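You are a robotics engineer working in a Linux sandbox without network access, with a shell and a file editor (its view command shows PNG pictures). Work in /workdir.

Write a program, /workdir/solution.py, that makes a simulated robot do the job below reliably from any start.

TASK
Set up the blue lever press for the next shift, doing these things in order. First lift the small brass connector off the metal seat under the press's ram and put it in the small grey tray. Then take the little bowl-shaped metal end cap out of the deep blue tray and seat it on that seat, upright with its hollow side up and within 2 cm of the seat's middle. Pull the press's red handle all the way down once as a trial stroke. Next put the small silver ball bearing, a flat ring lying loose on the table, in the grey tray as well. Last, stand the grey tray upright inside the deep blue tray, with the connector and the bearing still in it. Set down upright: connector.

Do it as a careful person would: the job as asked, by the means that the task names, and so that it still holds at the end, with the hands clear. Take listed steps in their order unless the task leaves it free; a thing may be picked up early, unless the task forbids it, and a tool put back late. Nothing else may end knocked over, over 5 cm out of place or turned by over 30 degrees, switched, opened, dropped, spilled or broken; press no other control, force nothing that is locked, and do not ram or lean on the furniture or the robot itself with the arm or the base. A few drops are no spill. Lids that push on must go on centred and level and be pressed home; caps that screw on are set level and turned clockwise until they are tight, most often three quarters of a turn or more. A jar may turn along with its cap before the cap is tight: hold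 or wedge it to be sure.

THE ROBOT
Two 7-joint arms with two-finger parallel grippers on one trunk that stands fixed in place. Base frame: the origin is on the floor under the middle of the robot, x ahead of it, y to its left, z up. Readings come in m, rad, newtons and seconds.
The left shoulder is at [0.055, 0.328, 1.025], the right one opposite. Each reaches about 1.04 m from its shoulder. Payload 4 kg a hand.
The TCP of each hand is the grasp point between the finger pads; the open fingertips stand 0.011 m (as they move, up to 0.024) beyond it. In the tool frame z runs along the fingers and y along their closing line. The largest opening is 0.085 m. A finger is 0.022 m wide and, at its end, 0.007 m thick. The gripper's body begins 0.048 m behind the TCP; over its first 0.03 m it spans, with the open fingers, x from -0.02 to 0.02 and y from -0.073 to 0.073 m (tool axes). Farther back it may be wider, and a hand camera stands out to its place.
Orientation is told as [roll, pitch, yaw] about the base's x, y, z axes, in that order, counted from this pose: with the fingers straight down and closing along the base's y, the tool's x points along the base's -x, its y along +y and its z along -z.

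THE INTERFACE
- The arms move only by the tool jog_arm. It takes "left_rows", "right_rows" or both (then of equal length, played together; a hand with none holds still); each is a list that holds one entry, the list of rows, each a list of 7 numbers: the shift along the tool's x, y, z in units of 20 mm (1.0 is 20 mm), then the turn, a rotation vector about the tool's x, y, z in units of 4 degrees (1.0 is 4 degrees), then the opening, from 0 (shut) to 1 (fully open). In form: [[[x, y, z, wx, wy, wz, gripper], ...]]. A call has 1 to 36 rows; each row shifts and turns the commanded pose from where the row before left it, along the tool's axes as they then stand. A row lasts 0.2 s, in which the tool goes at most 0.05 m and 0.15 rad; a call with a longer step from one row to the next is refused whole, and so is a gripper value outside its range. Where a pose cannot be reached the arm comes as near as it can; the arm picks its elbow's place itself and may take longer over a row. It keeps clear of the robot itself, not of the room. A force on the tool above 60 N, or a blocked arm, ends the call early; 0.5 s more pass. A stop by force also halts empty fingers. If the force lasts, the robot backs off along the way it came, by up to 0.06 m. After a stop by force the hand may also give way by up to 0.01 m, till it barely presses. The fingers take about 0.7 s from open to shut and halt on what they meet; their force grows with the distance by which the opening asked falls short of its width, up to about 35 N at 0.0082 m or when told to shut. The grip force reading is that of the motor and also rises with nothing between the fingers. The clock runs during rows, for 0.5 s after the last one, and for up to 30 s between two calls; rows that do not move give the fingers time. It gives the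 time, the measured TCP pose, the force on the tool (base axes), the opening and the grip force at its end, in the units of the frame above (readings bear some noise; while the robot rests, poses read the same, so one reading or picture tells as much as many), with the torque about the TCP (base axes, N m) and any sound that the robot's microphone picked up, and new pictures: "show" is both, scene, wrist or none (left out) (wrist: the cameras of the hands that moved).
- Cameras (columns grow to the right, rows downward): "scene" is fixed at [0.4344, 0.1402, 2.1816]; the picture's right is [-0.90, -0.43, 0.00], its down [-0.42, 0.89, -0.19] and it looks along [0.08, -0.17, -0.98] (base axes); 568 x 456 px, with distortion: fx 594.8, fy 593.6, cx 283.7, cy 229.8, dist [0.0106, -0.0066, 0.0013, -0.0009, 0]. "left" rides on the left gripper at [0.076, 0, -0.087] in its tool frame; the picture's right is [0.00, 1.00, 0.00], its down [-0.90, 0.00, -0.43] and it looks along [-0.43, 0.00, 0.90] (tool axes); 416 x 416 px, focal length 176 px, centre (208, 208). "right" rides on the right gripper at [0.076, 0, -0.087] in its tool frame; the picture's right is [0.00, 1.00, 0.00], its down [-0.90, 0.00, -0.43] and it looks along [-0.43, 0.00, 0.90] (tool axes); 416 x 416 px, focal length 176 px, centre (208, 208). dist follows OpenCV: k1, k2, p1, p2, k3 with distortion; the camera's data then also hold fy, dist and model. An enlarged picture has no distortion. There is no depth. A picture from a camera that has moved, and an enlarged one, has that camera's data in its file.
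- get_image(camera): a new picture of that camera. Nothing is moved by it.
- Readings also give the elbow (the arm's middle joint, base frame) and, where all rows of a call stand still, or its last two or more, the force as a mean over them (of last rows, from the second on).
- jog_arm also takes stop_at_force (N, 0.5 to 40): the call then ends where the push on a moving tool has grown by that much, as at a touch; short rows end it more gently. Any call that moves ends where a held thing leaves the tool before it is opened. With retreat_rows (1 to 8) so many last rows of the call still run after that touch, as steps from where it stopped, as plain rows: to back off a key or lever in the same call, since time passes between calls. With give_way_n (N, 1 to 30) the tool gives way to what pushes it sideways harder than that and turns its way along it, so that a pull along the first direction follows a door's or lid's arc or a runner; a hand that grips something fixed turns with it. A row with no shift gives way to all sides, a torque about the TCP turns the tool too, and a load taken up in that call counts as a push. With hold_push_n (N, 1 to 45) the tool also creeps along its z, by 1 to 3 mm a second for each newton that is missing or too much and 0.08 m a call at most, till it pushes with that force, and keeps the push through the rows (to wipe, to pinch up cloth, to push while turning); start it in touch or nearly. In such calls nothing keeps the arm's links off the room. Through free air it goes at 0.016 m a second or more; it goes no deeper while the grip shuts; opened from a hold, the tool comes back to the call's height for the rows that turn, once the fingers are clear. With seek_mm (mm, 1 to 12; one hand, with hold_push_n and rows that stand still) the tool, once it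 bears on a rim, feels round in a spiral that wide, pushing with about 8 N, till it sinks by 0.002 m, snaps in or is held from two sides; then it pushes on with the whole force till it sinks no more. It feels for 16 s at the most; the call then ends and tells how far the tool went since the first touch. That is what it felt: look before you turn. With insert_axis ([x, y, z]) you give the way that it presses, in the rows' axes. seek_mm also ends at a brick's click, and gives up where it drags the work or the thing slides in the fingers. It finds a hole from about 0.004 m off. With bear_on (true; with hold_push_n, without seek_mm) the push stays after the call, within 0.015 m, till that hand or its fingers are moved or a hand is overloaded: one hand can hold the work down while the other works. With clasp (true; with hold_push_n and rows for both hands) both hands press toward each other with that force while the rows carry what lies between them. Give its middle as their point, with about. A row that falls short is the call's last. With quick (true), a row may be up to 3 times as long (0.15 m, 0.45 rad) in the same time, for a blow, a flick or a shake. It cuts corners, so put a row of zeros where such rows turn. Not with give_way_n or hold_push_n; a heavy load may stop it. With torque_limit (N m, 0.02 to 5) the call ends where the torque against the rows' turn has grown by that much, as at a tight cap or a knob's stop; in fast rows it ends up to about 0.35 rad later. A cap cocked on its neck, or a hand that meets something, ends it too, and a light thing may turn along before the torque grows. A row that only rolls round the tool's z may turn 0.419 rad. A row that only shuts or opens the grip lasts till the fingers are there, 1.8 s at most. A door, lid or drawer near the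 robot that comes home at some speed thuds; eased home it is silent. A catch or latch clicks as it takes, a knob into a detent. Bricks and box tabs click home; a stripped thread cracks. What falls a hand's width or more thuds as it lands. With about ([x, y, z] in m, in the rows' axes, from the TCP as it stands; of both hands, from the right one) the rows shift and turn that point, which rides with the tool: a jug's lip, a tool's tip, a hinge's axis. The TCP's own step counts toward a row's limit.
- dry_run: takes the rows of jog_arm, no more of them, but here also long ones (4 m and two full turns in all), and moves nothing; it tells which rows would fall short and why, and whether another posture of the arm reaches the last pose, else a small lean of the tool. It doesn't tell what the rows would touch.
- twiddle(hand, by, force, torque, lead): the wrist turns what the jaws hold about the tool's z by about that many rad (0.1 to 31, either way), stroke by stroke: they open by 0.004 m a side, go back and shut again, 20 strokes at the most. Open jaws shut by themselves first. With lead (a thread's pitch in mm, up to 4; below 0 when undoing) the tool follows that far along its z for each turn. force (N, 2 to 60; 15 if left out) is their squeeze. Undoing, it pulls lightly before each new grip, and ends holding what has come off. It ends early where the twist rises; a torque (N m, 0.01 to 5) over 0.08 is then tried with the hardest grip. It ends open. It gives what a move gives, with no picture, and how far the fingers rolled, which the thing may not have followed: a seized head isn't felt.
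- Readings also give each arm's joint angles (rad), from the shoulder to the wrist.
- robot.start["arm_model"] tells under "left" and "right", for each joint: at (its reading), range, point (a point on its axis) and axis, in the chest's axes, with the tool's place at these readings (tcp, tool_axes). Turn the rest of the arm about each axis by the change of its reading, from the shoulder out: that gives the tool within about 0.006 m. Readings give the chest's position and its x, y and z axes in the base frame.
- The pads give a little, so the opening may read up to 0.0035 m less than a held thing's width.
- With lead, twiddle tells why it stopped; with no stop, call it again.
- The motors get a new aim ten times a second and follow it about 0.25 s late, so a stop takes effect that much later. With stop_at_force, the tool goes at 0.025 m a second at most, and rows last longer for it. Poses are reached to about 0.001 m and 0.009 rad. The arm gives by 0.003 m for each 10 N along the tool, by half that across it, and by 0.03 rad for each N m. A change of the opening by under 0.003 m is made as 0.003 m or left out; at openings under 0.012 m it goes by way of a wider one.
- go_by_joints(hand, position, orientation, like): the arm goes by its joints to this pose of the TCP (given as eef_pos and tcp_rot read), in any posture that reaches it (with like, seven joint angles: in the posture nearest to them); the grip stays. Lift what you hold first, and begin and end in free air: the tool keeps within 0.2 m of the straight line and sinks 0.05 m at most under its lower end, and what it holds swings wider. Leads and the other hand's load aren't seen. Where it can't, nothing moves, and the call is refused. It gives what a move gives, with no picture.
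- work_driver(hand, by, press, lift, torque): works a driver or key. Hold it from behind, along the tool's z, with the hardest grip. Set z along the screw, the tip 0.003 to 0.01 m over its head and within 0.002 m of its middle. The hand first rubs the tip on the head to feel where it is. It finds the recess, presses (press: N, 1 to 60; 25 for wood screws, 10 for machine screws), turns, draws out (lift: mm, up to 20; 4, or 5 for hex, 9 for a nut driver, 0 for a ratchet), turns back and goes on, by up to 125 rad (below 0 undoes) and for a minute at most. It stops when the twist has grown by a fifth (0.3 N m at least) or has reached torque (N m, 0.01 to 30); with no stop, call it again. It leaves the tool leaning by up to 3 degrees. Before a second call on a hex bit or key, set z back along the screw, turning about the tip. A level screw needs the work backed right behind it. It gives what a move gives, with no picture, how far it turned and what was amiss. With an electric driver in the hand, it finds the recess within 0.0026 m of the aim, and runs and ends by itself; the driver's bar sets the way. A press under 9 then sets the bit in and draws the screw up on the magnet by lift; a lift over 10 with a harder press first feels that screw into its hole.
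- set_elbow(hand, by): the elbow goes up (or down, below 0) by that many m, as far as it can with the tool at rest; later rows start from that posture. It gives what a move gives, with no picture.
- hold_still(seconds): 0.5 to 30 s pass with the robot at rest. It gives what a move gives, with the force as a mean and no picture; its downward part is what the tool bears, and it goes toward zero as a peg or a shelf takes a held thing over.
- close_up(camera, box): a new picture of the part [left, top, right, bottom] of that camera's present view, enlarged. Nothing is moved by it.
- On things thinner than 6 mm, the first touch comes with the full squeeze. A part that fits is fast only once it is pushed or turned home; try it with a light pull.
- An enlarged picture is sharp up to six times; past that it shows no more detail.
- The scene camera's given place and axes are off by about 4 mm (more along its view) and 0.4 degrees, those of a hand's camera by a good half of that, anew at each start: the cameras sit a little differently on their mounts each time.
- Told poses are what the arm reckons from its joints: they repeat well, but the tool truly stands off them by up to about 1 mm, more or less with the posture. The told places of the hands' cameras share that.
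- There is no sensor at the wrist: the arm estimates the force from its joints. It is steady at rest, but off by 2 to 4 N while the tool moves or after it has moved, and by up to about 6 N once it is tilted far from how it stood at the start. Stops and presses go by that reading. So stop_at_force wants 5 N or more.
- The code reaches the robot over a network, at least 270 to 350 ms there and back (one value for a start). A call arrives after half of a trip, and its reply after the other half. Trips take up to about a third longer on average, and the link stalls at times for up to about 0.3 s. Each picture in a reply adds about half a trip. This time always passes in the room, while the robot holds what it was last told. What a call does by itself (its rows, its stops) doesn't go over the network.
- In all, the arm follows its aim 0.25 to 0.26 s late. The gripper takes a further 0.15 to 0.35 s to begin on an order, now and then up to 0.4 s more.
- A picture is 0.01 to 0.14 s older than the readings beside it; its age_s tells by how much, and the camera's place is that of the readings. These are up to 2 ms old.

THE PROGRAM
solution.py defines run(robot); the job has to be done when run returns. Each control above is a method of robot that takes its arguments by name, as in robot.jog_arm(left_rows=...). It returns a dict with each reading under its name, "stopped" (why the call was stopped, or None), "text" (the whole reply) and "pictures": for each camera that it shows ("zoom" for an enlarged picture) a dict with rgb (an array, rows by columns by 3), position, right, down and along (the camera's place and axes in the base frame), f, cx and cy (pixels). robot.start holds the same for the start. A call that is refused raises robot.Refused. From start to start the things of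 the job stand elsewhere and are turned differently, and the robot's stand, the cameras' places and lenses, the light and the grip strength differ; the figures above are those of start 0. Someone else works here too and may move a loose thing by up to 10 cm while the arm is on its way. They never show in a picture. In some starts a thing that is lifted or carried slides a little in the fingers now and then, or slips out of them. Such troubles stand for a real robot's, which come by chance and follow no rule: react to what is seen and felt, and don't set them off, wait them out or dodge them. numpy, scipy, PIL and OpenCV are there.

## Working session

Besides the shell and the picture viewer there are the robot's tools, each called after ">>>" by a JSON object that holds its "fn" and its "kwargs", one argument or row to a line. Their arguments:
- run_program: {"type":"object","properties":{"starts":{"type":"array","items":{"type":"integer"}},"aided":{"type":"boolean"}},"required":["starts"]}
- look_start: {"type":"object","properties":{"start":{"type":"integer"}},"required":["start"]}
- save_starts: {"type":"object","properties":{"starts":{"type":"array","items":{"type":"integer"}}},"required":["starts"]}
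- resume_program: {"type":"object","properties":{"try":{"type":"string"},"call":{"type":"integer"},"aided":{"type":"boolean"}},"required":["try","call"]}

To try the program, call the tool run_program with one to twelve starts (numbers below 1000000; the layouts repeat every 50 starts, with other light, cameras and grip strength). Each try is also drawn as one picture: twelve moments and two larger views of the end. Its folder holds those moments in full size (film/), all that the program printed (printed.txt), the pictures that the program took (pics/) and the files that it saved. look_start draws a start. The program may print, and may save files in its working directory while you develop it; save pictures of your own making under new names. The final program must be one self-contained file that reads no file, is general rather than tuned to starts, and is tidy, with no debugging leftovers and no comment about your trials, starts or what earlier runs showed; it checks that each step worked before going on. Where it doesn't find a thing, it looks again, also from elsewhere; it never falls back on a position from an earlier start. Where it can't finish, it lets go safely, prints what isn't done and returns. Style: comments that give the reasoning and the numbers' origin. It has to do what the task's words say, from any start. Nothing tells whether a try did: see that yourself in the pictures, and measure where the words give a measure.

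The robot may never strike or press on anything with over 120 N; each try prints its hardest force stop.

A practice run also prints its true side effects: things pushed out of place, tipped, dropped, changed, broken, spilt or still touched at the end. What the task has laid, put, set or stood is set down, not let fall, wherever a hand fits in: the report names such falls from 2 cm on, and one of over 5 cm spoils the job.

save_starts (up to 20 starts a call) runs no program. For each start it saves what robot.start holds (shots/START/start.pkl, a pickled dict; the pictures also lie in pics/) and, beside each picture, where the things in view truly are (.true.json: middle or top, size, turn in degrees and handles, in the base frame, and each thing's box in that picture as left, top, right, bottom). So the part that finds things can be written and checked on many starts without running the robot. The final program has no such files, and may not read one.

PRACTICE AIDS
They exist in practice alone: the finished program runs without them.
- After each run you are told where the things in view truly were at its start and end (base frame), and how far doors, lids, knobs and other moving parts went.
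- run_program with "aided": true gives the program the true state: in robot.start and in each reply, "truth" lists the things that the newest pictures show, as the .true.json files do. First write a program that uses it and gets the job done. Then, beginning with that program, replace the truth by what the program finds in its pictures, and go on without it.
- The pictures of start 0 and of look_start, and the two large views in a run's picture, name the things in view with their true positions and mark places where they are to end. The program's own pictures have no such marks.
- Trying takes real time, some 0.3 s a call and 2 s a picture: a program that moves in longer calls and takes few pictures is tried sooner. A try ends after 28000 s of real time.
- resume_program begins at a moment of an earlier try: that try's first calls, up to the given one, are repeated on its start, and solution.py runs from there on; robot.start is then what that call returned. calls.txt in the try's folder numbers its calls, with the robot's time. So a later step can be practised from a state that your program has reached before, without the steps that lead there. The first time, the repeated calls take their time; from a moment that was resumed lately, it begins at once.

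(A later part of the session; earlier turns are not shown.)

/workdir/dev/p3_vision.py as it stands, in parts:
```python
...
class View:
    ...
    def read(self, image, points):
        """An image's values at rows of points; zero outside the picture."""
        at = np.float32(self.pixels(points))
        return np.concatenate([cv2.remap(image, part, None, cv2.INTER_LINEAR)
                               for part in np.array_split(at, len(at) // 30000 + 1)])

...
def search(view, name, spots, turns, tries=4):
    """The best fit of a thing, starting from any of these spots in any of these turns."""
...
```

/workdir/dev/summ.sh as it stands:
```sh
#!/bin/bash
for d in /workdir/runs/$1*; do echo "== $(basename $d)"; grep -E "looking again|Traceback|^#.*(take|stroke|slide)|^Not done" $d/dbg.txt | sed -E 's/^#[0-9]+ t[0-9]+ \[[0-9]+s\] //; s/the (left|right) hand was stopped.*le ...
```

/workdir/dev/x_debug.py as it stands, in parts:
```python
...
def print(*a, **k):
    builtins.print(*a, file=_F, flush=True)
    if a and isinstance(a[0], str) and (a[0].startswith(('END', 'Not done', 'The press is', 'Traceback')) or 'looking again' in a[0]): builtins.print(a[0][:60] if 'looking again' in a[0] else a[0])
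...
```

>>> {"fn": "run_program", "kwargs": {
  "starts": [50,52,53,54,55,56,58,59,60,62,63,66],
  "aided": true
}}

```text
start 50: the program ran to its end; ended at 528 s after 220 calls; force stops 0; side effects: none; picture: runs/039_start50/film.png
truly, at the start (base frame, m): hose connector middle [0.888, -0.017, 0.828], turned 18.0 degrees; ball bearing tray inside top [0.617, 0.227, 0.757], turned 17.0 degrees; end cap middle [0.513, -0.244, 0.765], turned 92.0 degrees; lever press nest top [0.88, -0.02, 0.81], turned -90.0 degrees; lever press handle middle [0.857, -0.06, 1.313], turned to -0.0 degrees (shut 0.0, open 80.0); ball bearing middle [0.55, 0.1, 0.753], turned 9.0 degrees; ball bearing tray middle [0.617, 0.227, 0.772], turned 17.0 degrees; end cap tray inside top [0.485, -0.244, 0.757], turned 94.0 degrees; end cap tray middle [0.485, -0.244, 0.805], turned 94.0 degrees
truly, at the end (base frame, m): hose connector middle [0.464, -0.268, 0.782], turned -126.0 degrees; ball bearing tray inside top [0.487, -0.267, 0.764], turned -85.0 degrees; end cap middle [0.88, -0.02, 0.818], turned 30.0 degrees; lever press nest top [0.88, -0.02, 0.81], turned -90.0 degrees; lever press handle middle [0.857, -0.06, 1.313], turned to -0.0 degrees (shut 0.0, open 80.0); ball bearing middle [0.51, -0.264, 0.767], turned -76.0 degrees; ball bearing tray middle [0.487, -0.267, 0.779], turned -85.0 degrees; end cap tray inside top [0.485, -0.244, 0.757], turned 94.0 degrees
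truly, parts that move: lever press handle turns from 0 (shut) to 80 (open) degrees: -0 at the start, -0 to 76.6 on the way, -0 at the end; lever press ram slides from 0 (shut) to 80 (open) mm: -0 at the start, -0 to 76.6 on the way, 0 at the end
the cap has been moved; looking again
the right arm did not swing as planned: None; looking again
The press is set up.
END #218 t524 [1136s]

start 52: the program ran to its end; ended at 532 s after 242 calls; force stops 0; side effects: none; picture: runs/039_start52/film.png
truly, at the start (base frame, m): hose connector middle [0.82, -0.212, 0.828], turned -45.0 degrees; ball bearing tray inside top [0.894, 0.135, 0.757], turned -119.0 degrees; end cap middle [0.427, -0.106, 0.765], turned -137.0 degrees; lever press nest top [0.82, -0.212, 0.81], turned -135.0 degrees; lever press handle middle [0.776, -0.224, 1.313], turned to -0.0 degrees (shut 0.0, open 80.0); ball bearing middle [0.65, 0.192, 0.753], turned -20.0 degrees; ball bearing tray middle [0.894, 0.135, 0.772], turned -119.0 degrees; end cap tray inside top [0.446, -0.127, 0.757], turned -134.0 degrees; end cap tray middle [0.446, -0.127, 0.805], turned -134.0 degrees
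truly, at the end (base frame, m): hose connector middle [0.416, -0.127, 0.782], turned 126.0 degrees; ball bearing tray inside top [0.431, -0.144, 0.764], turned 46.0 degrees; end cap middle [0.82, -0.212, 0.818], turned -165.0 degrees; lever press nest top [0.82, -0.212, 0.81], turned -135.0 degrees; lever press handle middle [0.776, -0.224, 1.313], turned to -0.0 degrees (shut 0.0, open 80.0); ball bearing middle [0.446, -0.159, 0.767], turned -138.0 degrees; ball bearing tray middle [0.431, -0.144, 0.779], turned 46.0 degrees; end cap tray inside top [0.446, -0.127, 0.757], turned -134.0 degrees
truly, parts that move: lever press handle turns from 0 (shut) to 80 (open) degrees: -0 at the start, -0 to 76.5 on the way, -0 at the end; lever press ram slides from 0 (shut) to 80 (open) mm: -0 at the start, -0 to 76.5 on the way, 0 at the end
The press is set up.
END #242 t528 [1285s]

start 53: the program ran to its end; ended at 523 s after 221 calls; force stops 0; side effects: none; picture: runs/039_start53/film.png
truly, at the start (base frame, m): hose connector middle [0.827, -0.213, 0.828], turned -178.0 degrees; ball bearing tray inside top [0.721, 0.305, 0.757], turned -32.0 degrees; end cap middle [0.446, -0.038, 0.765], turned 132.0 degrees; lever press nest top [0.82, -0.212, 0.81], turned -135.0 degrees; lever press handle middle [0.776, -0.224, 1.313], turned to -0.0 degrees (shut 0.0, open 80.0); ball bearing middle [0.457, 0.103, 0.753], turned -54.0 degrees; ball bearing tray middle [0.721, 0.305, 0.772], turned -32.0 degrees; end cap tray inside top [0.424, -0.057, 0.757], turned 134.0 degrees; end cap tray middle [0.424, -0.057, 0.805], turned 134.0 degrees
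truly, at the end (base frame, m): hose connector middle [0.452, -0.055, 0.782], turned -128.0 degrees; ball bearing tray inside top [0.438, -0.073, 0.764], turned -47.0 degrees; end cap middle [0.822, -0.213, 0.818], turned 121.0 degrees; lever press nest top [0.82, -0.212, 0.81], turned -135.0 degrees; lever press handle middle [0.776, -0.224, 1.313], turned to -0.0 degrees (shut 0.0, open 80.0); ball bearing middle [0.424, -0.088, 0.767], turned -47.0 degrees; ball bearing tray middle [0.438, -0.073, 0.779], turned -47.0 degrees; end cap tray inside top [0.424, -0.057, 0.757], turned 134.0 degrees
truly, parts that move: lever press handle turns from 0 (shut) to 80 (open) degrees: -0 at the start, -0 to 76.2 on the way, -0 at the end; lever press ram slides from 0 (shut) to 80 (open) mm: -0 at the start, -0 to 76.2 on the way, 0 at the end
The press is set up.
END #221 t519 [1181s]

start 54: the program ran to its end; ended at 1022 s after 445 calls; force stops 0; side effects: none; picture: runs/039_start54/film.png
truly, at the start (base frame, m): hose connector middle [0.82, -0.212, 0.828], turned -45.0 degrees; ball bearing tray inside top [0.674, 0.291, 0.757], turned 4.0 degrees; end cap middle [0.479, 0.035, 0.765], turned 20.0 degrees; lever press nest top [0.82, -0.212, 0.81], turned -135.0 degrees; lever press handle middle [0.776, -0.224, 1.313], turned to -0.0 degrees (shut 0.0, open 80.0); ball bearing middle [0.646, -0.088, 0.753], turned 130.0 degrees; ball bearing tray middle [0.674, 0.291, 0.772], turned 4.0 degrees; end cap tray inside top [0.47, 0.062, 0.757], turned 22.0 degrees; end cap tray middle [0.47, 0.062, 0.805], turned 22.0 degrees
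truly, at the end (base frame, m): hose connector middle [0.492, 0.07, 0.782], turned 36.0 degrees; ball bearing tray inside top [0.492, 0.069, 0.764], turned 22.0 degrees; end cap middle [0.819, -0.212, 0.818], turned -56.0 degrees; lever press nest top [0.82, -0.212, 0.81], turned -135.0 degrees; lever press handle middle [0.776, -0.224, 1.313], turned to -0.0 degrees (shut 0.0, open 80.0); ball bearing middle [0.533, 0.087, 0.767], turned 177.0 degrees; ball bearing tray middle [0.492, 0.069, 0.779], turned 22.0 degrees; end cap tray inside top [0.47, 0.062, 0.757], turned 22.0 degrees
truly, parts that move: lever press handle turns from 0 (shut) to 80 (open) degrees: -0 at the start, -0 to 76.3 on the way, -0 at the end; lever press ram slides from 0 (shut) to 80 (open) mm: -0 at the start, -0 to 76.3 on the way, 0 at the end
the left hand was stopped: stopped in row 21 (left hand): th
the left hand was stopped: stopped in row 10 (left hand): th
the grip on the connector is too cramped; looking again
the right hand was stopped: stopped in row 6 (right hand): t
the right hand was stopped: stopped in row 4 (right hand): t
The press is set up.
END #445 t1018 [2083s]

start 55: the program ran to its end; ended at 756 s after 337 calls; force stops 0; side effects: none; picture: runs/039_start55/film.png
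truly, at the start (base frame, m): hose connector middle [0.82, -0.283, 0.828], turned -45.0 degrees; ball bearing tray inside top [0.705, 0.227, 0.757], turned 115.0 degrees; end cap middle [0.41, -0.217, 0.765], turned -98.0 degrees; lever press nest top [0.82, -0.283, 0.81], turned -135.0 degrees; lever press handle middle [0.776, -0.294, 1.313], turned to -0.0 degrees (shut 0.0, open 80.0); ball bearing middle [0.727, -0.093, 0.753], turned -123.0 degrees; ball bearing tray middle [0.705, 0.227, 0.772], turned 115.0 degrees; end cap tray inside top [0.438, -0.221, 0.757], turned -96.0 degrees; end cap tray middle [0.438, -0.221, 0.805], turned -96.0 degrees
truly, at the end (base frame, m): hose connector middle [0.435, -0.243, 0.782], turned -94.0 degrees; ball bearing tray inside top [0.434, -0.244, 0.764], turned 85.0 degrees; end cap middle [0.82, -0.283, 0.818], turned -168.0 degrees; lever press nest top [0.82, -0.283, 0.81], turned -135.0 degrees; lever press handle middle [0.776, -0.294, 1.313], turned to -0.0 degrees (shut 0.0, open 80.0); ball bearing middle [0.438, -0.201, 0.767], turned -111.0 degrees; ball bearing tray middle [0.434, -0.244, 0.779], turned 85.0 degrees; end cap tray inside top [0.438, -0.221, 0.757], turned -96.0 degrees
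truly, parts that move: lever press handle turns from 0 (shut) to 80 (open) degrees: -0 at the start, -0 to 76.5 on the way, -0 at the end; lever press ram slides from 0 (shut) to 80 (open) mm: -0 at the start, -0 to 76.5 on the way, 0 at the end
the right hand was stopped: stopped in row 36 (right hand): 
the left hand was stopped: stopped in row 28 (left hand): th
the bearing has been moved; looking again
the left hand was stopped: stopped in row 22 (left hand): th
The press is set up.
END #337 t752 [1563s]

start 56: the program ran to its end; ended at 1151 s after 567 calls; force stops 0; side effects: connector tipped; picture: runs/039_start56/film.png
truly, at the start (base frame, m): hose connector middle [0.889, -0.228, 0.828], turned -41.0 degrees; ball bearing tray inside top [0.686, 0.233, 0.757], turned -67.0 degrees; end cap middle [0.59, -0.168, 0.765], turned -1.0 degrees; lever press nest top [0.891, -0.212, 0.81], turned -135.0 degrees; lever press handle middle [0.846, -0.224, 1.313], turned to -0.0 degrees (shut 0.0, open 80.0); ball bearing middle [0.902, 0.197, 0.753], turned -63.0 degrees; ball bearing tray middle [0.686, 0.233, 0.772], turned -67.0 degrees; end cap tray inside top [0.591, -0.14, 0.757], turned 2.0 degrees; end cap tray middle [0.591, -0.14, 0.805], turned 2.0 degrees
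truly, at the end (base frame, m): hose connector middle [0.683, 0.258, 0.769], turned -61.0 degrees; ball bearing tray inside top [0.695, 0.221, 0.757], turned -67.0 degrees; end cap middle [0.89, -0.211, 0.818], turned 0.0 degrees; lever press nest top [0.891, -0.212, 0.81], turned -135.0 degrees; lever press handle middle [0.846, -0.224, 1.313], turned to -0.0 degrees (shut 0.0, open 80.0); ball bearing middle [0.676, 0.274, 0.76], turned -15.0 degrees; ball bearing tray middle [0.695, 0.221, 0.772], turned -67.0 degrees; end cap tray inside top [0.591, -0.14, 0.757], turned 2.0 degrees
truly, parts that move: lever press handle turns from 0 (shut) to 80 (open) degrees: -0 at the start, -0 to 76.3 on the way, -0 at the end; lever press ram slides from 0 (shut) to 80 (open) mm: -0 at the start, -0 to 76.3 on the way, 0 at the end
the right hand was stopped: stopped in row 23 (right hand): 
the left hand was stopped: stopped in row 6 (left hand): the
the bearing was not found; looking again
the bearing was not found; looking again
the bearing was not found; looking again
the bearing was not found; looking again
the bearing was not found; looking again
the bearing was not found; looking again
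Not done, or not confirmed: the connector stands in the grey tray; the bearing is in the grey tray; the grey tray stands in the blue one
END #567 t1151 [2326s]

start 58: the program ran to its end; ended at 458 s after 204 calls; force stops 0; side effects: none; picture: runs/039_start58/film.png
truly, at the start (base frame, m): hose connector middle [0.82, -0.212, 0.828], turned -45.0 degrees; ball bearing tray inside top [0.678, 0.247, 0.757], turned 96.0 degrees; end cap middle [0.404, -0.073, 0.765], turned -176.0 degrees; lever press nest top [0.82, -0.212, 0.81], turned -135.0 degrees; lever press handle middle [0.776, -0.224, 1.313], turned to -0.0 degrees (shut 0.0, open 80.0); ball bearing middle [0.541, 0.035, 0.753], turned 58.0 degrees; ball bearing tray middle [0.678, 0.247, 0.772], turned 96.0 degrees; end cap tray inside top [0.406, -0.102, 0.757], turned -173.0 degrees; end cap tray middle [0.406, -0.102, 0.805], turned -173.0 degrees
truly, at the end (base frame, m): hose connector middle [0.386, -0.126, 0.782], turned -93.0 degrees; ball bearing tray inside top [0.384, -0.105, 0.764], turned 7.0 degrees; end cap middle [0.82, -0.212, 0.818], turned -50.0 degrees; lever press nest top [0.82, -0.212, 0.81], turned -135.0 degrees; lever press handle middle [0.776, -0.224, 1.313], turned to -0.0 degrees (shut 0.0, open 80.0); ball bearing middle [0.382, -0.083, 0.767], turned -50.0 degrees; ball bearing tray middle [0.384, -0.105, 0.779], turned 7.0 degrees; end cap tray inside top [0.406, -0.102, 0.757], turned -173.0 degrees
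truly, parts that move: lever press handle turns from 0 (shut) to 80 (open) degrees: -0 at the start, -0 to 76.4 on the way, -0 at the end; lever press ram slides from 0 (shut) to 80 (open) mm: -0 at the start, -0 to 76.4 on the way, 0 at the end
the cap is not where it was; looking again
The press is set up.
END #204 t453 [1049s]

start 59: the program ran to its end; ended at 532 s after 233 calls; force stops 0; side effects: none; picture: runs/039_start59/film.png
truly, at the start (base frame, m): hose connector middle [0.856, -0.228, 0.828], turned -168.0 degrees; ball bearing tray inside top [0.95, 0.075, 0.757], turned 80.0 degrees; end cap middle [0.584, -0.08, 0.765], turned 20.0 degrees; lever press nest top [0.856, -0.247, 0.81], turned -135.0 degrees; lever press handle middle [0.811, -0.259, 1.313], turned to -0.0 degrees (shut 0.0, open 80.0); ball bearing middle [0.738, 0.151, 0.753], turned -39.0 degrees; ball bearing tray middle [0.95, 0.075, 0.772], turned 80.0 degrees; end cap tray inside top [0.575, -0.053, 0.757], turned 22.0 degrees
truly, at the end (base frame, m): hose connector middle [0.581, -0.048, 0.782], turned -107.0 degrees; ball bearing tray inside top [0.596, -0.042, 0.764], turned 23.0 degrees; end cap middle [0.856, -0.247, 0.818], turned 11.0 degrees; lever press nest top [0.856, -0.247, 0.81], turned -135.0 degrees; lever press handle middle [0.811, -0.259, 1.313], turned to -0.0 degrees (shut 0.0, open 80.0); ball bearing middle [0.554, -0.059, 0.767], turned -81.0 degrees; ball bearing tray middle [0.596, -0.042, 0.779], turned 23.0 degrees; end cap tray inside top [0.575, -0.053, 0.757], turned 22.0 degrees
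truly, parts that move: lever press handle turns from 0 (shut) to 80 (open) degrees: -0 at the start, -0 to 76.3 on the way, -0 at the end; lever press ram slides from 0 (shut) to 80 (open) mm: -0 at the start, -0 to 76.3 on the way, 0 at the end
The press is set up.
END #233 t529 [1261s]

start 60: the program ran to its end; ended at 626 s after 256 calls; force stops 0; side effects: none; picture: runs/039_start60/film.png
truly, at the start (base frame, m): hose connector middle [0.832, -0.205, 0.828], turned 163.0 degrees; ball bearing tray inside top [0.804, 0.09, 0.757], turned 151.0 degrees; end cap middle [0.311, -0.039, 0.765], turned -139.0 degrees; lever press nest top [0.82, -0.212, 0.81], turned -135.0 degrees; lever press handle middle [0.776, -0.224, 1.313], turned to -0.0 degrees (shut 0.0, open 80.0); ball bearing middle [0.653, -0.062, 0.753], turned 104.0 degrees; ball bearing tray middle [0.804, 0.09, 0.772], turned 151.0 degrees; end cap tray inside top [0.33, -0.061, 0.757], turned -137.0 degrees; end cap tray middle [0.33, -0.061, 0.805], turned -137.0 degrees
truly, at the end (base frame, m): hose connector middle [0.328, -0.092, 0.782], turned 142.0 degrees; ball bearing tray inside top [0.312, -0.075, 0.764], turned 43.0 degrees; end cap middle [0.821, -0.213, 0.818], turned -96.0 degrees; lever press nest top [0.82, -0.212, 0.81], turned -135.0 degrees; lever press handle middle [0.776, -0.224, 1.313], turned to -0.0 degrees (shut 0.0, open 80.0); ball bearing middle [0.313, -0.043, 0.767], turned 1.0 degrees; ball bearing tray middle [0.312, -0.075, 0.779], turned 43.0 degrees; end cap tray inside top [0.33, -0.061, 0.757], turned -137.0 degrees
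truly, parts that move: lever press handle turns from 0 (shut) to 80 (open) degrees: -0 at the start, -0 to 76.4 on the way, -0 at the end; lever press ram slides from 0 (shut) to 80 (open) mm: -0 at the start, -0 to 76.4 on the way, 0 at the end
the grey has been moved; looking again
the left hand was stopped: stopped in row 31 (left hand): th
the right hand was stopped: stopped in row 10 (right hand): 
The press is set up.
END #256 t622 [1498s]

start 62: the program ran to its end; ended at 528 s after 226 calls; force stops 0; side effects: none; picture: runs/039_start62/film.png
truly, at the start (base frame, m): hose connector middle [0.82, -0.212, 0.828], turned -45.0 degrees; ball bearing tray inside top [0.617, 0.217, 0.757], turned 166.0 degrees; end cap middle [0.481, -0.075, 0.765], turned 45.0 degrees; lever press nest top [0.82, -0.212, 0.81], turned -135.0 degrees; lever press handle middle [0.776, -0.224, 1.313], turned to -0.0 degrees (shut 0.0, open 80.0); ball bearing middle [0.784, 0.07, 0.753], turned 92.0 degrees; ball bearing tray middle [0.617, 0.217, 0.772], turned 166.0 degrees; end cap tray inside top [0.462, -0.054, 0.757], turned 47.0 degrees; end cap tray middle [0.462, -0.054, 0.805], turned 47.0 degrees
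truly, at the end (base frame, m): hose connector middle [0.461, -0.088, 0.782], turned -83.0 degrees; ball bearing tray inside top [0.446, -0.071, 0.764], turned 47.0 degrees; end cap middle [0.82, -0.212, 0.818], turned -16.0 degrees; lever press nest top [0.82, -0.212, 0.81], turned -135.0 degrees; lever press handle middle [0.776, -0.224, 1.313], turned to -0.0 degrees (shut 0.0, open 80.0); ball bearing middle [0.429, -0.057, 0.767], turned -97.0 degrees; ball bearing tray middle [0.446, -0.071, 0.779], turned 47.0 degrees; end cap tray inside top [0.462, -0.054, 0.757], turned 47.0 degrees
truly, parts that move: lever press handle turns from 0 (shut) to 80 (open) degrees: -0 at the start, -0 to 76.4 on the way, -0 at the end; lever press ram slides from 0 (shut) to 80 (open) mm: -0 at the start, -0 to 76.4 on the way, 0 at the end
the grip on the cap missed; looking again
The press is set up.
END #226 t524 [1150s]

start 63: the program ran to its end; ended at 517 s after 221 calls; force stops 0; side effects: none; picture: runs/039_start63/film.png
truly, at the start (base frame, m): hose connector middle [0.82, -0.283, 0.828], turned -45.0 degrees; ball bearing tray inside top [0.561, 0.094, 0.757], turned -130.0 degrees; end cap middle [0.531, -0.28, 0.765], turned 65.0 degrees; lever press nest top [0.82, -0.283, 0.81], turned -135.0 degrees; lever press handle middle [0.776, -0.294, 1.313], turned to -0.0 degrees (shut 0.0, open 80.0); ball bearing middle [0.644, -0.145, 0.753], turned 68.0 degrees; ball bearing tray middle [0.561, 0.094, 0.772], turned -130.0 degrees; end cap tray inside top [0.506, -0.268, 0.757], turned 68.0 degrees; end cap tray middle [0.506, -0.268, 0.805], turned 68.0 degrees
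truly, at the end (base frame, m): hose connector middle [0.532, -0.253, 0.782], turned -13.0 degrees; ball bearing tray inside top [0.513, -0.247, 0.764], turned -112.0 degrees; end cap middle [0.82, -0.285, 0.818], turned 52.0 degrees; lever press nest top [0.82, -0.283, 0.81], turned -135.0 degrees; lever press handle middle [0.776, -0.294, 1.313], turned to -0.0 degrees (shut 0.0, open 80.0); ball bearing middle [0.495, -0.288, 0.767], turned 92.0 degrees; ball bearing tray middle [0.513, -0.247, 0.779], turned -112.0 degrees; end cap tray inside top [0.506, -0.268, 0.757], turned 68.0 degrees
truly, parts that move: lever press handle turns from 0 (shut) to 80 (open) degrees: -0 at the start, -0 to 76.3 on the way, -0 at the end; lever press ram slides from 0 (shut) to 80 (open) mm: -0 at the start, -0 to 76.3 on the way, 0 at the end
The press is set up.
END #221 t513 [1150s]

start 66: the program ran to its end; ended at 691 s after 287 calls; force stops 0; side effects: none; picture: runs/039_start66/film.png
truly, at the start (base frame, m): hose connector middle [0.82, -0.212, 0.828], turned -45.0 degrees; ball bearing tray inside top [0.724, 0.091, 0.757], turned 100.0 degrees; end cap middle [0.312, -0.08, 0.765], turned -80.0 degrees; lever press nest top [0.82, -0.212, 0.81], turned -135.0 degrees; lever press handle middle [0.776, -0.224, 1.313], turned to -0.0 degrees (shut 0.0, open 80.0); ball bearing middle [0.62, -0.132, 0.753], turned -24.0 degrees; ball bearing tray middle [0.724, 0.091, 0.772], turned 100.0 degrees; end cap tray inside top [0.34, -0.076, 0.757], turned -78.0 degrees; end cap tray middle [0.34, -0.076, 0.805], turned -78.0 degrees
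truly, at the end (base frame, m): hose connector middle [0.363, -0.096, 0.782], turned -17.0 degrees; ball bearing tray inside top [0.342, -0.1, 0.764], turned 102.0 degrees; end cap middle [0.821, -0.212, 0.818], turned -67.0 degrees; lever press nest top [0.82, -0.212, 0.81], turned -135.0 degrees; lever press handle middle [0.776, -0.224, 1.313], turned to -0.0 degrees (shut 0.0, open 80.0); ball bearing middle [0.316, -0.082, 0.767], turned 10.0 degrees; ball bearing tray middle [0.342, -0.1, 0.779], turned 102.0 degrees; end cap tray inside top [0.34, -0.076, 0.757], turned -78.0 degrees
truly, parts that move: lever press handle turns from 0 (shut) to 80 (open) degrees: -0 at the start, -0 to 76.3 on the way, -0 at the end; lever press ram slides from 0 (shut) to 80 (open) mm: -0 at the start, -0 to 76.3 on the way, 0 at the end
the grip on the cap missed; looking again
the right hand was stopped: stopped in row 7 (right hand): t
the right hand was stopped: stopped in row 4 (right hand): t
The press is set up.
END #287 t686 [1522s]
```

```bash
cd /workdir/dev; ./summ.sh 039
```

```text
== 039_start50
connector w11 L 60u;cap w48 R 10u*;the cap has been moved;cap w48 R 50u;stroke ;the R arm did not swing as planned: None;stroke ;bearing w22 L 0d;grey w17 L 10u;

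== 039_start52
grey w17 L 45u*;connector w11 L 60u;cap w48 R 10u*;cap w48 R 50u;stroke ;bearing w22 L 0d;grey w17 L 0d;

== 039_start53
connector w11 R 60u;cap w48 L 10u*;cap w48 R 55u;stroke ;bearing w22 L 10d;grey w17 L 0d;

== 039_start54
connector w11 L 60u;SLIP;connector w23 L 133u*;connector w11 R 48d*;connector w11 L 20u;SLIP;slide connector w0 L 55u*;the grip on the connector is too cramped;slide connector w0 L 55u*;connector w11 L 103u*;connector w11 L 53d*;connector w11 L 10u;cap w48 R 10u*;SLIP;cap w48 R 10u*;cap w48 R 55u;SLIP;cap w48 R 55u;stroke ;bearing w22 L 10u;grey w17 L 0d;

== 039_start55
connector w11 R 60u;SLIP;connector w23 L 123u*;connector w11 R 48d*;connector w11 L 10u;SLIP;connector w11 L 10u;cap w48 R 10u*;cap w48 R 55u;stroke ;bearing w22 L 20u;the bearing has been moved;bearing w22 L 40u*;SLIP;bearing w22 L 0d;grey w17 L 0d;

== 039_start56
connector w11 R 60u;SLIP;connector w23 R 123u*;connector w11 L 63u*;connector w11 L 10u;cap w48 L 20u*;cap w48 R 55u;stroke ;bearing w22 L 30u*;bearing w22 L 0d;grey w17 L 10d;SLIP;the bearing was not found;the bearing was not found;the bearing was not found;the bearing was not found;the bearing was not found;the bearing was not found;Not done, or not confirmed: the connector stands in the grey tray; the bearing is in the grey tray; the grey tray stands in the blue one;

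== 039_start58
connector w11 L 60u;cap w48 R 20u*;the cap is not where it was;cap w48 L 50u;stroke ;bearing w22 L 10u;grey w17 L 0d;

== 039_start59
grey w17 L 50u*;connector w11 R 50u;cap w48 R 10u*;cap w48 R 50u;stroke ;bearing w22 L 0d;grey w17 L 10d;

== 039_start60
grey w17 L 30u*;the grey has been moved;connector w11 R 60u;cap w48 L 10u*;SLIP;cap w48 R 55u;SLIP;cap w48 R 55u;stroke ;bearing w22 R 10u;grey w17 L 0d;

== 039_start62
connector w11 R 55u;cap w48 R 10u*;the grip on the cap missed;cap w48 R 10u*;cap w48 R 55u;stroke ;bearing w22 L 20u;grey w17 L 0d;

== 039_start63
connector w11 R 60u;cap w48 R 20u*;cap w48 R 55u;stroke ;bearing w22 R 0d;grey w17 R 0d;

== 039_start66
connector w11 R 60u;cap w48 L 10u*;the grip on the cap missed;cap w48 L 10u*;cap w48 R 55u;SLIP;cap w48 R 55u;SLIP;cap w48 R 55u;stroke ;bearing w22 L 10u;grey w17 L 10d;
```

```bash
cd /workdir/dev; sed -n '/take grey/,$p' ../runs/039_start56/dbg.txt | cut -c1-160 | head -60; for s in 62 66; do echo == $s; grep -B12 -A8 "grip on the cap missed" ../runs/039_start$s/dbg.txt | cut -c1-160; done; grep -B6 -A4 "did not swing" ../runs/039_start50/dbg.txt | cut -c1-220
```

```text
#279 t633 [1382s] take grey w17 left lean 10d cost 3.4 final True
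   #289 t653 see grey      leftz  s0.47 v0.99 [0.683  0.2314 0.75  ] err  -3.0  -1.6 yaw -0.1 dz 0
   #292 t658 see grey      leftz  s0.42 v0.84 [0.684 0.232 0.75 ] err  -2.0  -1.0 yaw -0.3 dz 0
   #293 t661 jog_arm left [0.7108, 0.1598, 0.8181] F [0.1, -1.0, -0.2] op 0.036 
   #294 t662 jog_arm left [0.711, 0.1602, 0.8077] F [-0.5, 1.0, 0.3] op 0.036 
   #295 shut: 0.0168 [-1.2  1.4  0.6]
#296 t666 [1436s] put grey w17 left lean 10d cost 3.4 final True
   #297 t667 jog_arm left [0.7143, 0.1608, 0.8803] F [-0.1, 0.1, -2.7] op 0.0 stopped in row 6 (left hand): the held thing left the tool; the commanded pose is 
the left hand was stopped: stopped in row 6 (left hand): the held thing left the tool; the commanded pose is now the measured one; looking again
#297 t667 [1440s] withdraw 
#298 t669 [1443s] find grey
   #299 t669 see grey      scenez s0.06 v0.22 [0.6817 0.2183 0.75  ] err -13.3  -2.7 yaw -56.6 dz 0
#299 t669 [1445s] hunt grey
   #307 t686 see grey      scene  s0.66 v1.00 [0.6938 0.2224 0.75  ] err  -1.2   1.4 yaw -0.5 dz 0
   #307 t686 see grey      scene  s0.26 v0.39 [ 0.9066 -0.2713  0.79  ] err 211.6 -492.3 yaw 25.5 dz 40
#307 t686 [1491s] find connector
#308 t686 [1513s] hunt connector
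   #310 t686 see connector scenez s0.20 v1.00 [0.6726 0.2723 0.757 ] err -10.4  14.3 TILT 85 dz 0
   #310 t686 see connector scenez s0.41 v1.00 [0.6876 0.2462 0.7695] err   4.6 -11.8 TILT 85 (fallen model) dz 12
   #311 t686 see connector scenez s0.18 v1.00 [0.6743 0.2739 0.757 ] err  -8.7  15.9 TILT 85 dz 0
   #311 t686 see connector scenez s0.33 v1.00 [0.6885 0.2463 0.7695] err   5.5 -11.7 TILT 85 (fallen model) dz 12
#311 t686 [1519s] find bearing
   #312 t686 see bearing   scenez s0.24 v0.19 [0.6738 0.2762 0.757 ] err  -2.2   2.2 dz 0
#312 t686 [1521s] hunt bearing
   #314 t686 see bearing   scenez s0.16 v0.38 [0.7845 0.184  0.75  ] err 108.5 -90.0 dz -7
   #315 t686 see bearing   scenez s0.17 v0.42 [0.7843 0.1841 0.75  ] err 108.3 -89.9 dz -7
   #316 t686 see bearing   scenez s0.16 v0.38 [0.7842 0.1838 0.75  ] err 108.2 -90.2 dz -7
   #317 t686 see bearing   scenez s0.11 v0.27 [0.7241 0.3312 0.75  ] err  48.1  57.2 dz -7
   #318 t686 see bearing   scenez s0.08 v0.04 [0.6718 0.2299 0.757 ] err  -4.2 -44.1 dz 0
   #319 t686 see bearing   scenez s0.11 v0.35 [0.7267 0.3313 0.75  ] err  50.7  57.3 dz -7
   #320 t686 see bearing   scenez s0.08 v0.04 [0.7632 0.091  0.75  ] err  87.2 -183.0 dz -7
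   #321 t686 see bearing   scenez s0.08 v0.04 [0.9045 0.0814 0.75  ] err 228.5 -192.6 dz -7
   #321 t686 see bearing   scenez s0.07 v0.04 [ 0.8755 -0.1519  0.79  ] err 199.5 -425.9 dz 33
   #322 t686 see bearing   scenez s0.17 v0.42 [0.7842 0.1839 0.75  ] err 108.2 -90.1 dz -7
   #322 t686 see bearing   scenez s0.06 v0.12 [ 0.9898 -0.1138  0.79  ] err 313.8 -387.8 dz 33
   #323 t686 see bearing   scenez s0.08 v0.04 [0.5858 0.1118 0.75  ] err -90.2 -162.2 dz -7
   #324 t686 see bearing   scenez s0.08 v0.04 [0.8912 0.0395 0.75  ] err 215.2 -234.5 dz -7
   #325 t686 see bearing   scenez s0.08 v0.04 [0.6233 0.0325 0.75  ] err -52.7 -241.5 dz -7
   #326 t686 see bearing   scenez s0.08 v0.04 [0.9859 0.073  0.75  ] err 309.9 -201.0 dz -7
   #326 t686 see bearing   scenez s0.15 v0.48 [ 0.8942 -0.246   0.81  ] err 218.2 -520.0 dz 53
   #327 t686 see bearing   scenez s0.08 v0.04 [ 0.8256 -0.0204  0.75  ] err 149.6 -294.4 dz -7
   #327 t686 see bearing   scenez s0.17 v0.42 [ 0.8666 -0.2206  0.81  ] err 190.6 -494.6 dz 53
#327 t686 [1555s] peek [0.6647 0.2599 0.757 ]
   #331 t732 see bearing   left   s0.23 v1.00 [0.6894 0.2468 0.757 ] err  13.4 -27.2 dz 0
   #332 t732 see bearing   leftz  s0.19 v1.00 [0.693  0.2457 0.757 ] err  17.0 -28.3 dz 0
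   #335 t740 see bearing   scenez s0.08 v0.04 [ 0.7575 -0.1496  0.75  ] err  81.5 -423.6 dz -7
   #336 t740 see bearing   scenez s0.08 v0.04 [ 0.8568 -0.0788  0.75  ] err 180.8 -352.8 dz -7
   #336 t740 see bearing   scenez s0.08 v0.04 [ 0.9032 -0.147   0.79  ] err 227.2 -421.0 dz 33
   #337 t740 see bearing   scenez s0.08 v0.04 [0.4378 0.051  0.75  ] err -238.2 -223.0 dz -7
#337 t740 [1590s] peek [0.7485 0.3416 0.75  ]
   #341 t751 see bearing   left   s0.17 v0.27 [0.6286 0.1904 0.75  ] err -47.4 -83.6 dz -7
   #344 t759 see bearing   scenez s0.08 v0.04 [ 0.5436 -0.3045  0.75  ] err -132.4 -578.5 dz -7
   #344 t759 see bearing   scenez s0.15 v0.62 [ 0.8629 -0.2033  0.81  ] err 186.9 -477.3 dz 53
   #345 t759 see bearing   scenez s0.08 v0.04 [ 1.0161 -0.0157  0.75  ] err 340.1 -289.7 dz -7
   #346 t759 see bearing   scenez s0.08 v0.04 [ 0.6898 -0.1792  0.757 ] err  13.8 -453.2 dz 0
   #346 t759 see bearing   scenez s0.08 v0.04 [ 0.7494 -0.2509  0.79  ] err  73.4 -524.9 dz 33
   #347 t759 see bearing   scenez s0.08 v0.04 [ 1.0241 -0.1021  0.75  ] err 348.1 -376.1 dz -7
   #348 t759 see bearing   scenez s0.08 v0.04 [ 0.711  -0.3862  0.75  ] err  35.0 -660.2 dz -7
   #348 t759 see bearing   scenez s0.16 v0.62 [ 0.8618 -0.2046  0.81  ] err 185.8 -478.6 dz 53
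the bearing was not found; looking again
== 62
   #37 shut: 0.0115 [ 2.3 -0.8  0. ]
#38 t104 [279s] put connector w11 right lean 55u cost 2.6 final True
   #42 t114 see grey      rightz s0.44 v0.38 [0.6191 0.216  0.75  ] err   2.1  -1.0 yaw 1.2 dz 0
   #44 t119 jog_arm right [0.6227, 0.2299, 0.8015] F [1.4, -1.1, 0.7] op 0.0115 
   #45 t122 jog_arm right [0.6225, 0.2308, 0.7919] F [0.4, -2.8, 4.2] op 0.0115 
   #49 t129 see connector rightz s0.44 v1.00 [0.6246 0.2373 0.757 ] err   0.6  -0.7 dz 0
#49 t129 [335s] take cap w48 right lean 10u cost 5.1 final False
   #56 t146 see cap       rightz s0.67 v1.00 [ 0.4806 -0.0742  0.757 ] err  -0.4   0.8 dz 0
   #59 t153 see cap       rightz s0.65 v1.00 [ 0.4806 -0.0746  0.757 ] err  -0.4   0.4 dz 0
   #60 t157 jog_arm right [0.4797, -0.073, 0.7916] F [0.0, -0.6, -0.5] op 0.058 
   #61 t159 jog_arm right [0.4797, -0.0727, 0.7813] F [0.6, -1.2, -0.3] op 0.058 
   #62 shut: 0.0432 [-0.6  0.   7.9]
the grip on the cap missed; looking again
#62 t161 [386s] withdraw 
#65 t167 [396s] find cap
   #66 t167 see cap       scenez s0.00 v0.00 [ 0.4339 -0.1113  0.757 ] err -46.1 -35.3 dz 0
#66 t167 [398s] hunt cap
   #72 t182 see cap       scenez s0.68 v1.00 [ 0.4776 -0.0755  0.757 ] err  -2.4   0.5 dz 0
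   #72 t182 see cap       scenez s0.54 v1.00 [ 0.4781 -0.0746  0.773 ] err  -1.9   1.4 (fallen model) dz 16
   #73 t182 see cap       scenez s0.67 v1.00 [ 0.4775 -0.0756  0.757 ] err  -2.5   0.4 dz 0
   #73 t182 see cap       scenez s0.51 v1.00 [ 0.4781 -0.0744  0.773 ] err  -1.9   1.6 (fallen model) dz 16
== 66
   #41 shut: 0.0115 [-1.  -0.8  5. ]
#42 t107 [280s] put connector w11 right lean 60u cost 2.3 final True
   #45 t113 see grey      rightz s0.52 v0.33 [0.7247 0.0889 0.75  ] err   0.7  -2.1 yaw 0.7 dz 0
   #47 t118 jog_arm right [0.7396, 0.0917, 0.8007] F [-1.9, 0.6, 1.9] op 0.0115 
   #48 t121 jog_arm right [0.7403, 0.0918, 0.7915] F [-1.6, -0.8, 6.0] op 0.0115 
   #52 t128 see connector rightz s0.42 v1.00 [0.7465 0.0925 0.757 ] err   0.5  -1.5 dz 0
#52 t128 [328s] take cap w48 left lean 10u cost 5.2 final False
   #65 t157 see cap       leftz  s0.67 v1.00 [ 0.3117 -0.0798  0.757 ] err  -0.3   0.2 dz 0
   #68 t163 see cap       leftz  s0.68 v1.00 [ 0.3115 -0.0799  0.757 ] err  -0.5   0.1 dz 0
   #69 t168 jog_arm left [0.3137, -0.0788, 0.7914] F [1.8, 0.3, 1.6] op 0.0583 
   #70 t169 jog_arm left [0.3136, -0.0787, 0.7817] F [-0.2, 1.7, 1.3] op 0.0583 
   #71 shut: 0.0389 [-0.1  2.1  9.7]
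the grip on the cap missed; looking again
#71 t172 [399s] withdraw 
#74 t178 [410s] find cap
   #75 t178 see cap       scenez s0.01 v0.38 [ 0.317  -0.0485  0.757 ] err   5.0  31.5 dz 0
#75 t178 [412s] hunt cap
   #79 t186 see cap       scenez s0.66 v1.00 [ 0.3113 -0.0768  0.757 ] err  -0.7   3.2 dz 0
   #80 t186 see cap       scenez s0.66 v1.00 [ 0.3114 -0.0769  0.757 ] err  -0.6   3.1 dz 0
#80 t186 [436s] take cap w48 left lean 10u cost 5.3 final False
   #85 t200 see cap       leftz  s0.68 v1.00 [ 0.312  -0.0808  0.757 ] err  -0.0  -0.8 dz 0
   #95 t223 see cap       rightz s0.52 v1.00 [ 0.878  -0.0213  0.81  ] err   0.0  -1.3 dz 0
#95 t223 [534s] stroke 
   #112 t266 see seat      leftz  s0.53 v0.73 [ 0.8793 -0.0188  0.    ] err  -0.7   1.2
   #113 t266 see cap       leftz  s0.49 v1.00 [ 0.8769 -0.0193  0.81  ] err  -1.1   0.7 dz 0
   #118 SWING right from [-1.22  0.3  -0.67  1.26 -1.28  1.31 -1.43] ask [-0.78  0.48 -0.53  1.19 -1.5   1.21 -1.15] got [ 2.1  -0.56  2.15  1.23 -1.26  1.07 -1.17]
   #118 SWING right from [-1.22  0.3  -0.67  1.26 -1.28  1.31 -1.43] ask [-0.34  0.66 -0.39  1.12 -1.71  1.12 -0.86] got [ 2.1  -0.56  2.15  1.23 -1.26  1.07 -1.17]
the right arm did not swing as planned: None; looking again
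#118 t289 [645s] withdraw 
#118 t289 [645s] stroke 
   #127 t312 see seat      leftz  s0.54 v0.81 [ 0.8788 -0.019   0.    ] err  -1.2   1.0
   #128 t312 see cap       leftz  s0.49 v1.00 [ 0.8769 -0.0195  0.81  ] err  -1.1   0.5 dz 0
```

View /workdir/runs/039_start56/film.png

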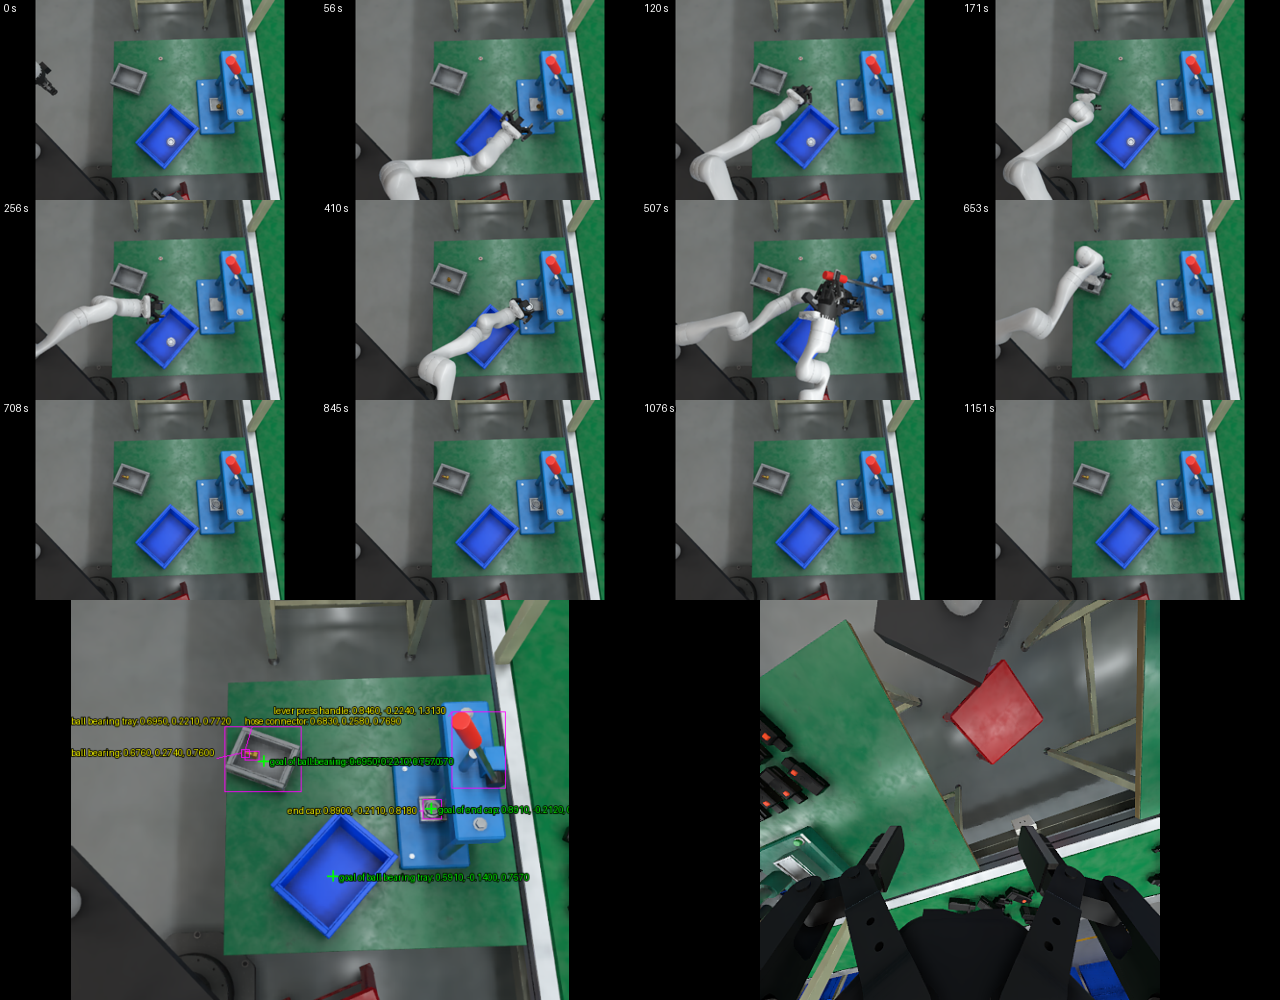

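```bash
cd /workdir/dev; grep -c SWING ../runs/0[123]*/dbg.txt | grep -v ":0"; python - <<'E'
import glob,re
rows=[]
for f in sorted(glob.glob('/workdir/runs/0[123]*/dbg.txt')):
    L=open(f).read().split('\n'); cur=None
    for i,l in enumerate(L):
        m=re.match(r'#\d+ t\d+ \[\d+s\] (\w+) (.*)',l)
        if m: cur=m.groups()
        if 'shut:' in l and cur and cur[0]=='take' and cur[1].startswith('cap w48'):
            w=float(l.split()[2]); F=[float(x) for x in re.findall(r'-?\d+\.\d*',l.split('[')[1])]
            p=re.search(r'\[([^\]]*)\] F \[([^\]]*)\]',L[i-1])
            if not p: continue
            z=float(p.group(1).split(',')[2]); F0=float(p.group(2).split(',')[2])
            lean=int(re.search(r'lean (\d+)',cur[1]).group(1))
            import numpy as np
            low=z-0.0213*np.cos(np.radians(lean))-0.011*np.sin(np.radians(lean))
            rows.append((lean,w,round(low,4),round(F[2]-F0,1),f.split('/')[3]))
for lean in sorted({r[0] for r in rows}):
    R=[r for r in rows if r[0]==lean]; print(lean,len(R),'widths',sorted(round(r[1]*1e3,1) for r in R)[:8],'...',max(r[1] for r in R))
print([r for r in rows if r[1]<0.046])
print(sorted((r[2],r[1],r[3]) for r in rows if r[0]==10))
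E
```

```text
../runs/021_start18/dbg.txt:5
../runs/021_start19/dbg.txt:4
../runs/021_start20/dbg.txt:2
../runs/021_start21/dbg.txt:3
../runs/021_start23/dbg.txt:2
../runs/021_start25/dbg.txt:1
../runs/021_start26/dbg.txt:3
../runs/021_start27/dbg.txt:2
../runs/021_start28/dbg.txt:2
../runs/022_start15/dbg.txt:2
../runs/039_start50/dbg.txt:2
10 29 widths [38.9, 42.8, 43.2, 43.2, 46.4, 46.4, 46.4, 46.7] ... 0.0481
20 8 widths [46.4, 46.4, 46.5, 46.7, 46.7, 46.8, 46.8, 47.7] ... 0.0477
30 3 widths [47.5, 47.9, 48.0] ... 0.048
40 2 widths [46.4, 48.0] ... 0.048
50 6 widths [46.4, 47.2, 47.6, 48.0, 48.0, 48.0] ... 0.048
55 38 widths [46.3, 46.4, 46.4, 46.4, 46.4, 46.4, 46.4, 46.4] ... 0.048
60 1 widths [46.7] ... 0.0467
[(10, 0.0428, np.float64(0.7585), 11.2, '022_start16'), (10, 0.0432, np.float64(0.7583), 9.1, '022_start25'), (10, 0.0432, np.float64(0.7584), 8.2, '039_start62'), (10, 0.0389, np.float64(0.7588), 8.4, '039_start66')]
[(np.float64(0.7575), 0.0472, -0.1), (np.float64(0.7576), 0.048, -0.9), (np.float64(0.7577), 0.0477, 0.1), (np.float64(0.7577), 0.048, -0.7), (np.float64(0.7578), 0.0473, 0.7), (np.float64(0.7579), 0.0468, -0.5), (np.float64(0.7579), 0.0472, 0.1), (np.float64(0.7579), 0.0473, 2.6), (np.float64(0.758), 0.0464, -0.3), (np.float64(0.758), 0.0472, 0.1), (np.float64(0.7581), 0.0464, -0.6), (np.float64(0.7581), 0.0464, 0.1), (np.float64(0.7581), 0.0473, -0.9), (np.float64(0.7582), 0.0476, 0.2), (np.float64(0.7582), 0.048, 0.1), (np.float64(0.7583), 0.0432, 9.1), (np.float64(0.7583), 0.0467, 0.3), (np.float64(0.7583), 0.0473, 0.0), (np.float64(0.7583), 0.048, 2.4), (np.float64(0.7583), 0.0481, 0.0), (np.float64(0.7584), 0.0432, 8.2), (np.float64(0.7584), 0.0475, 0.0), (np.float64(0.7585), 0.0428, 11.2), (np.float64(0.7585), 0.0472, 0.0), (np.float64(0.7586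), 0.0481, 0.8), (np.float64(0.7587), 0.0468, -0.5), (np.float64(0.7587), 0.0468, 0.0), (np.float64(0.7588), 0.0389, 8.4), (np.float64(0.7591), 0.0468, -0.1)]
```

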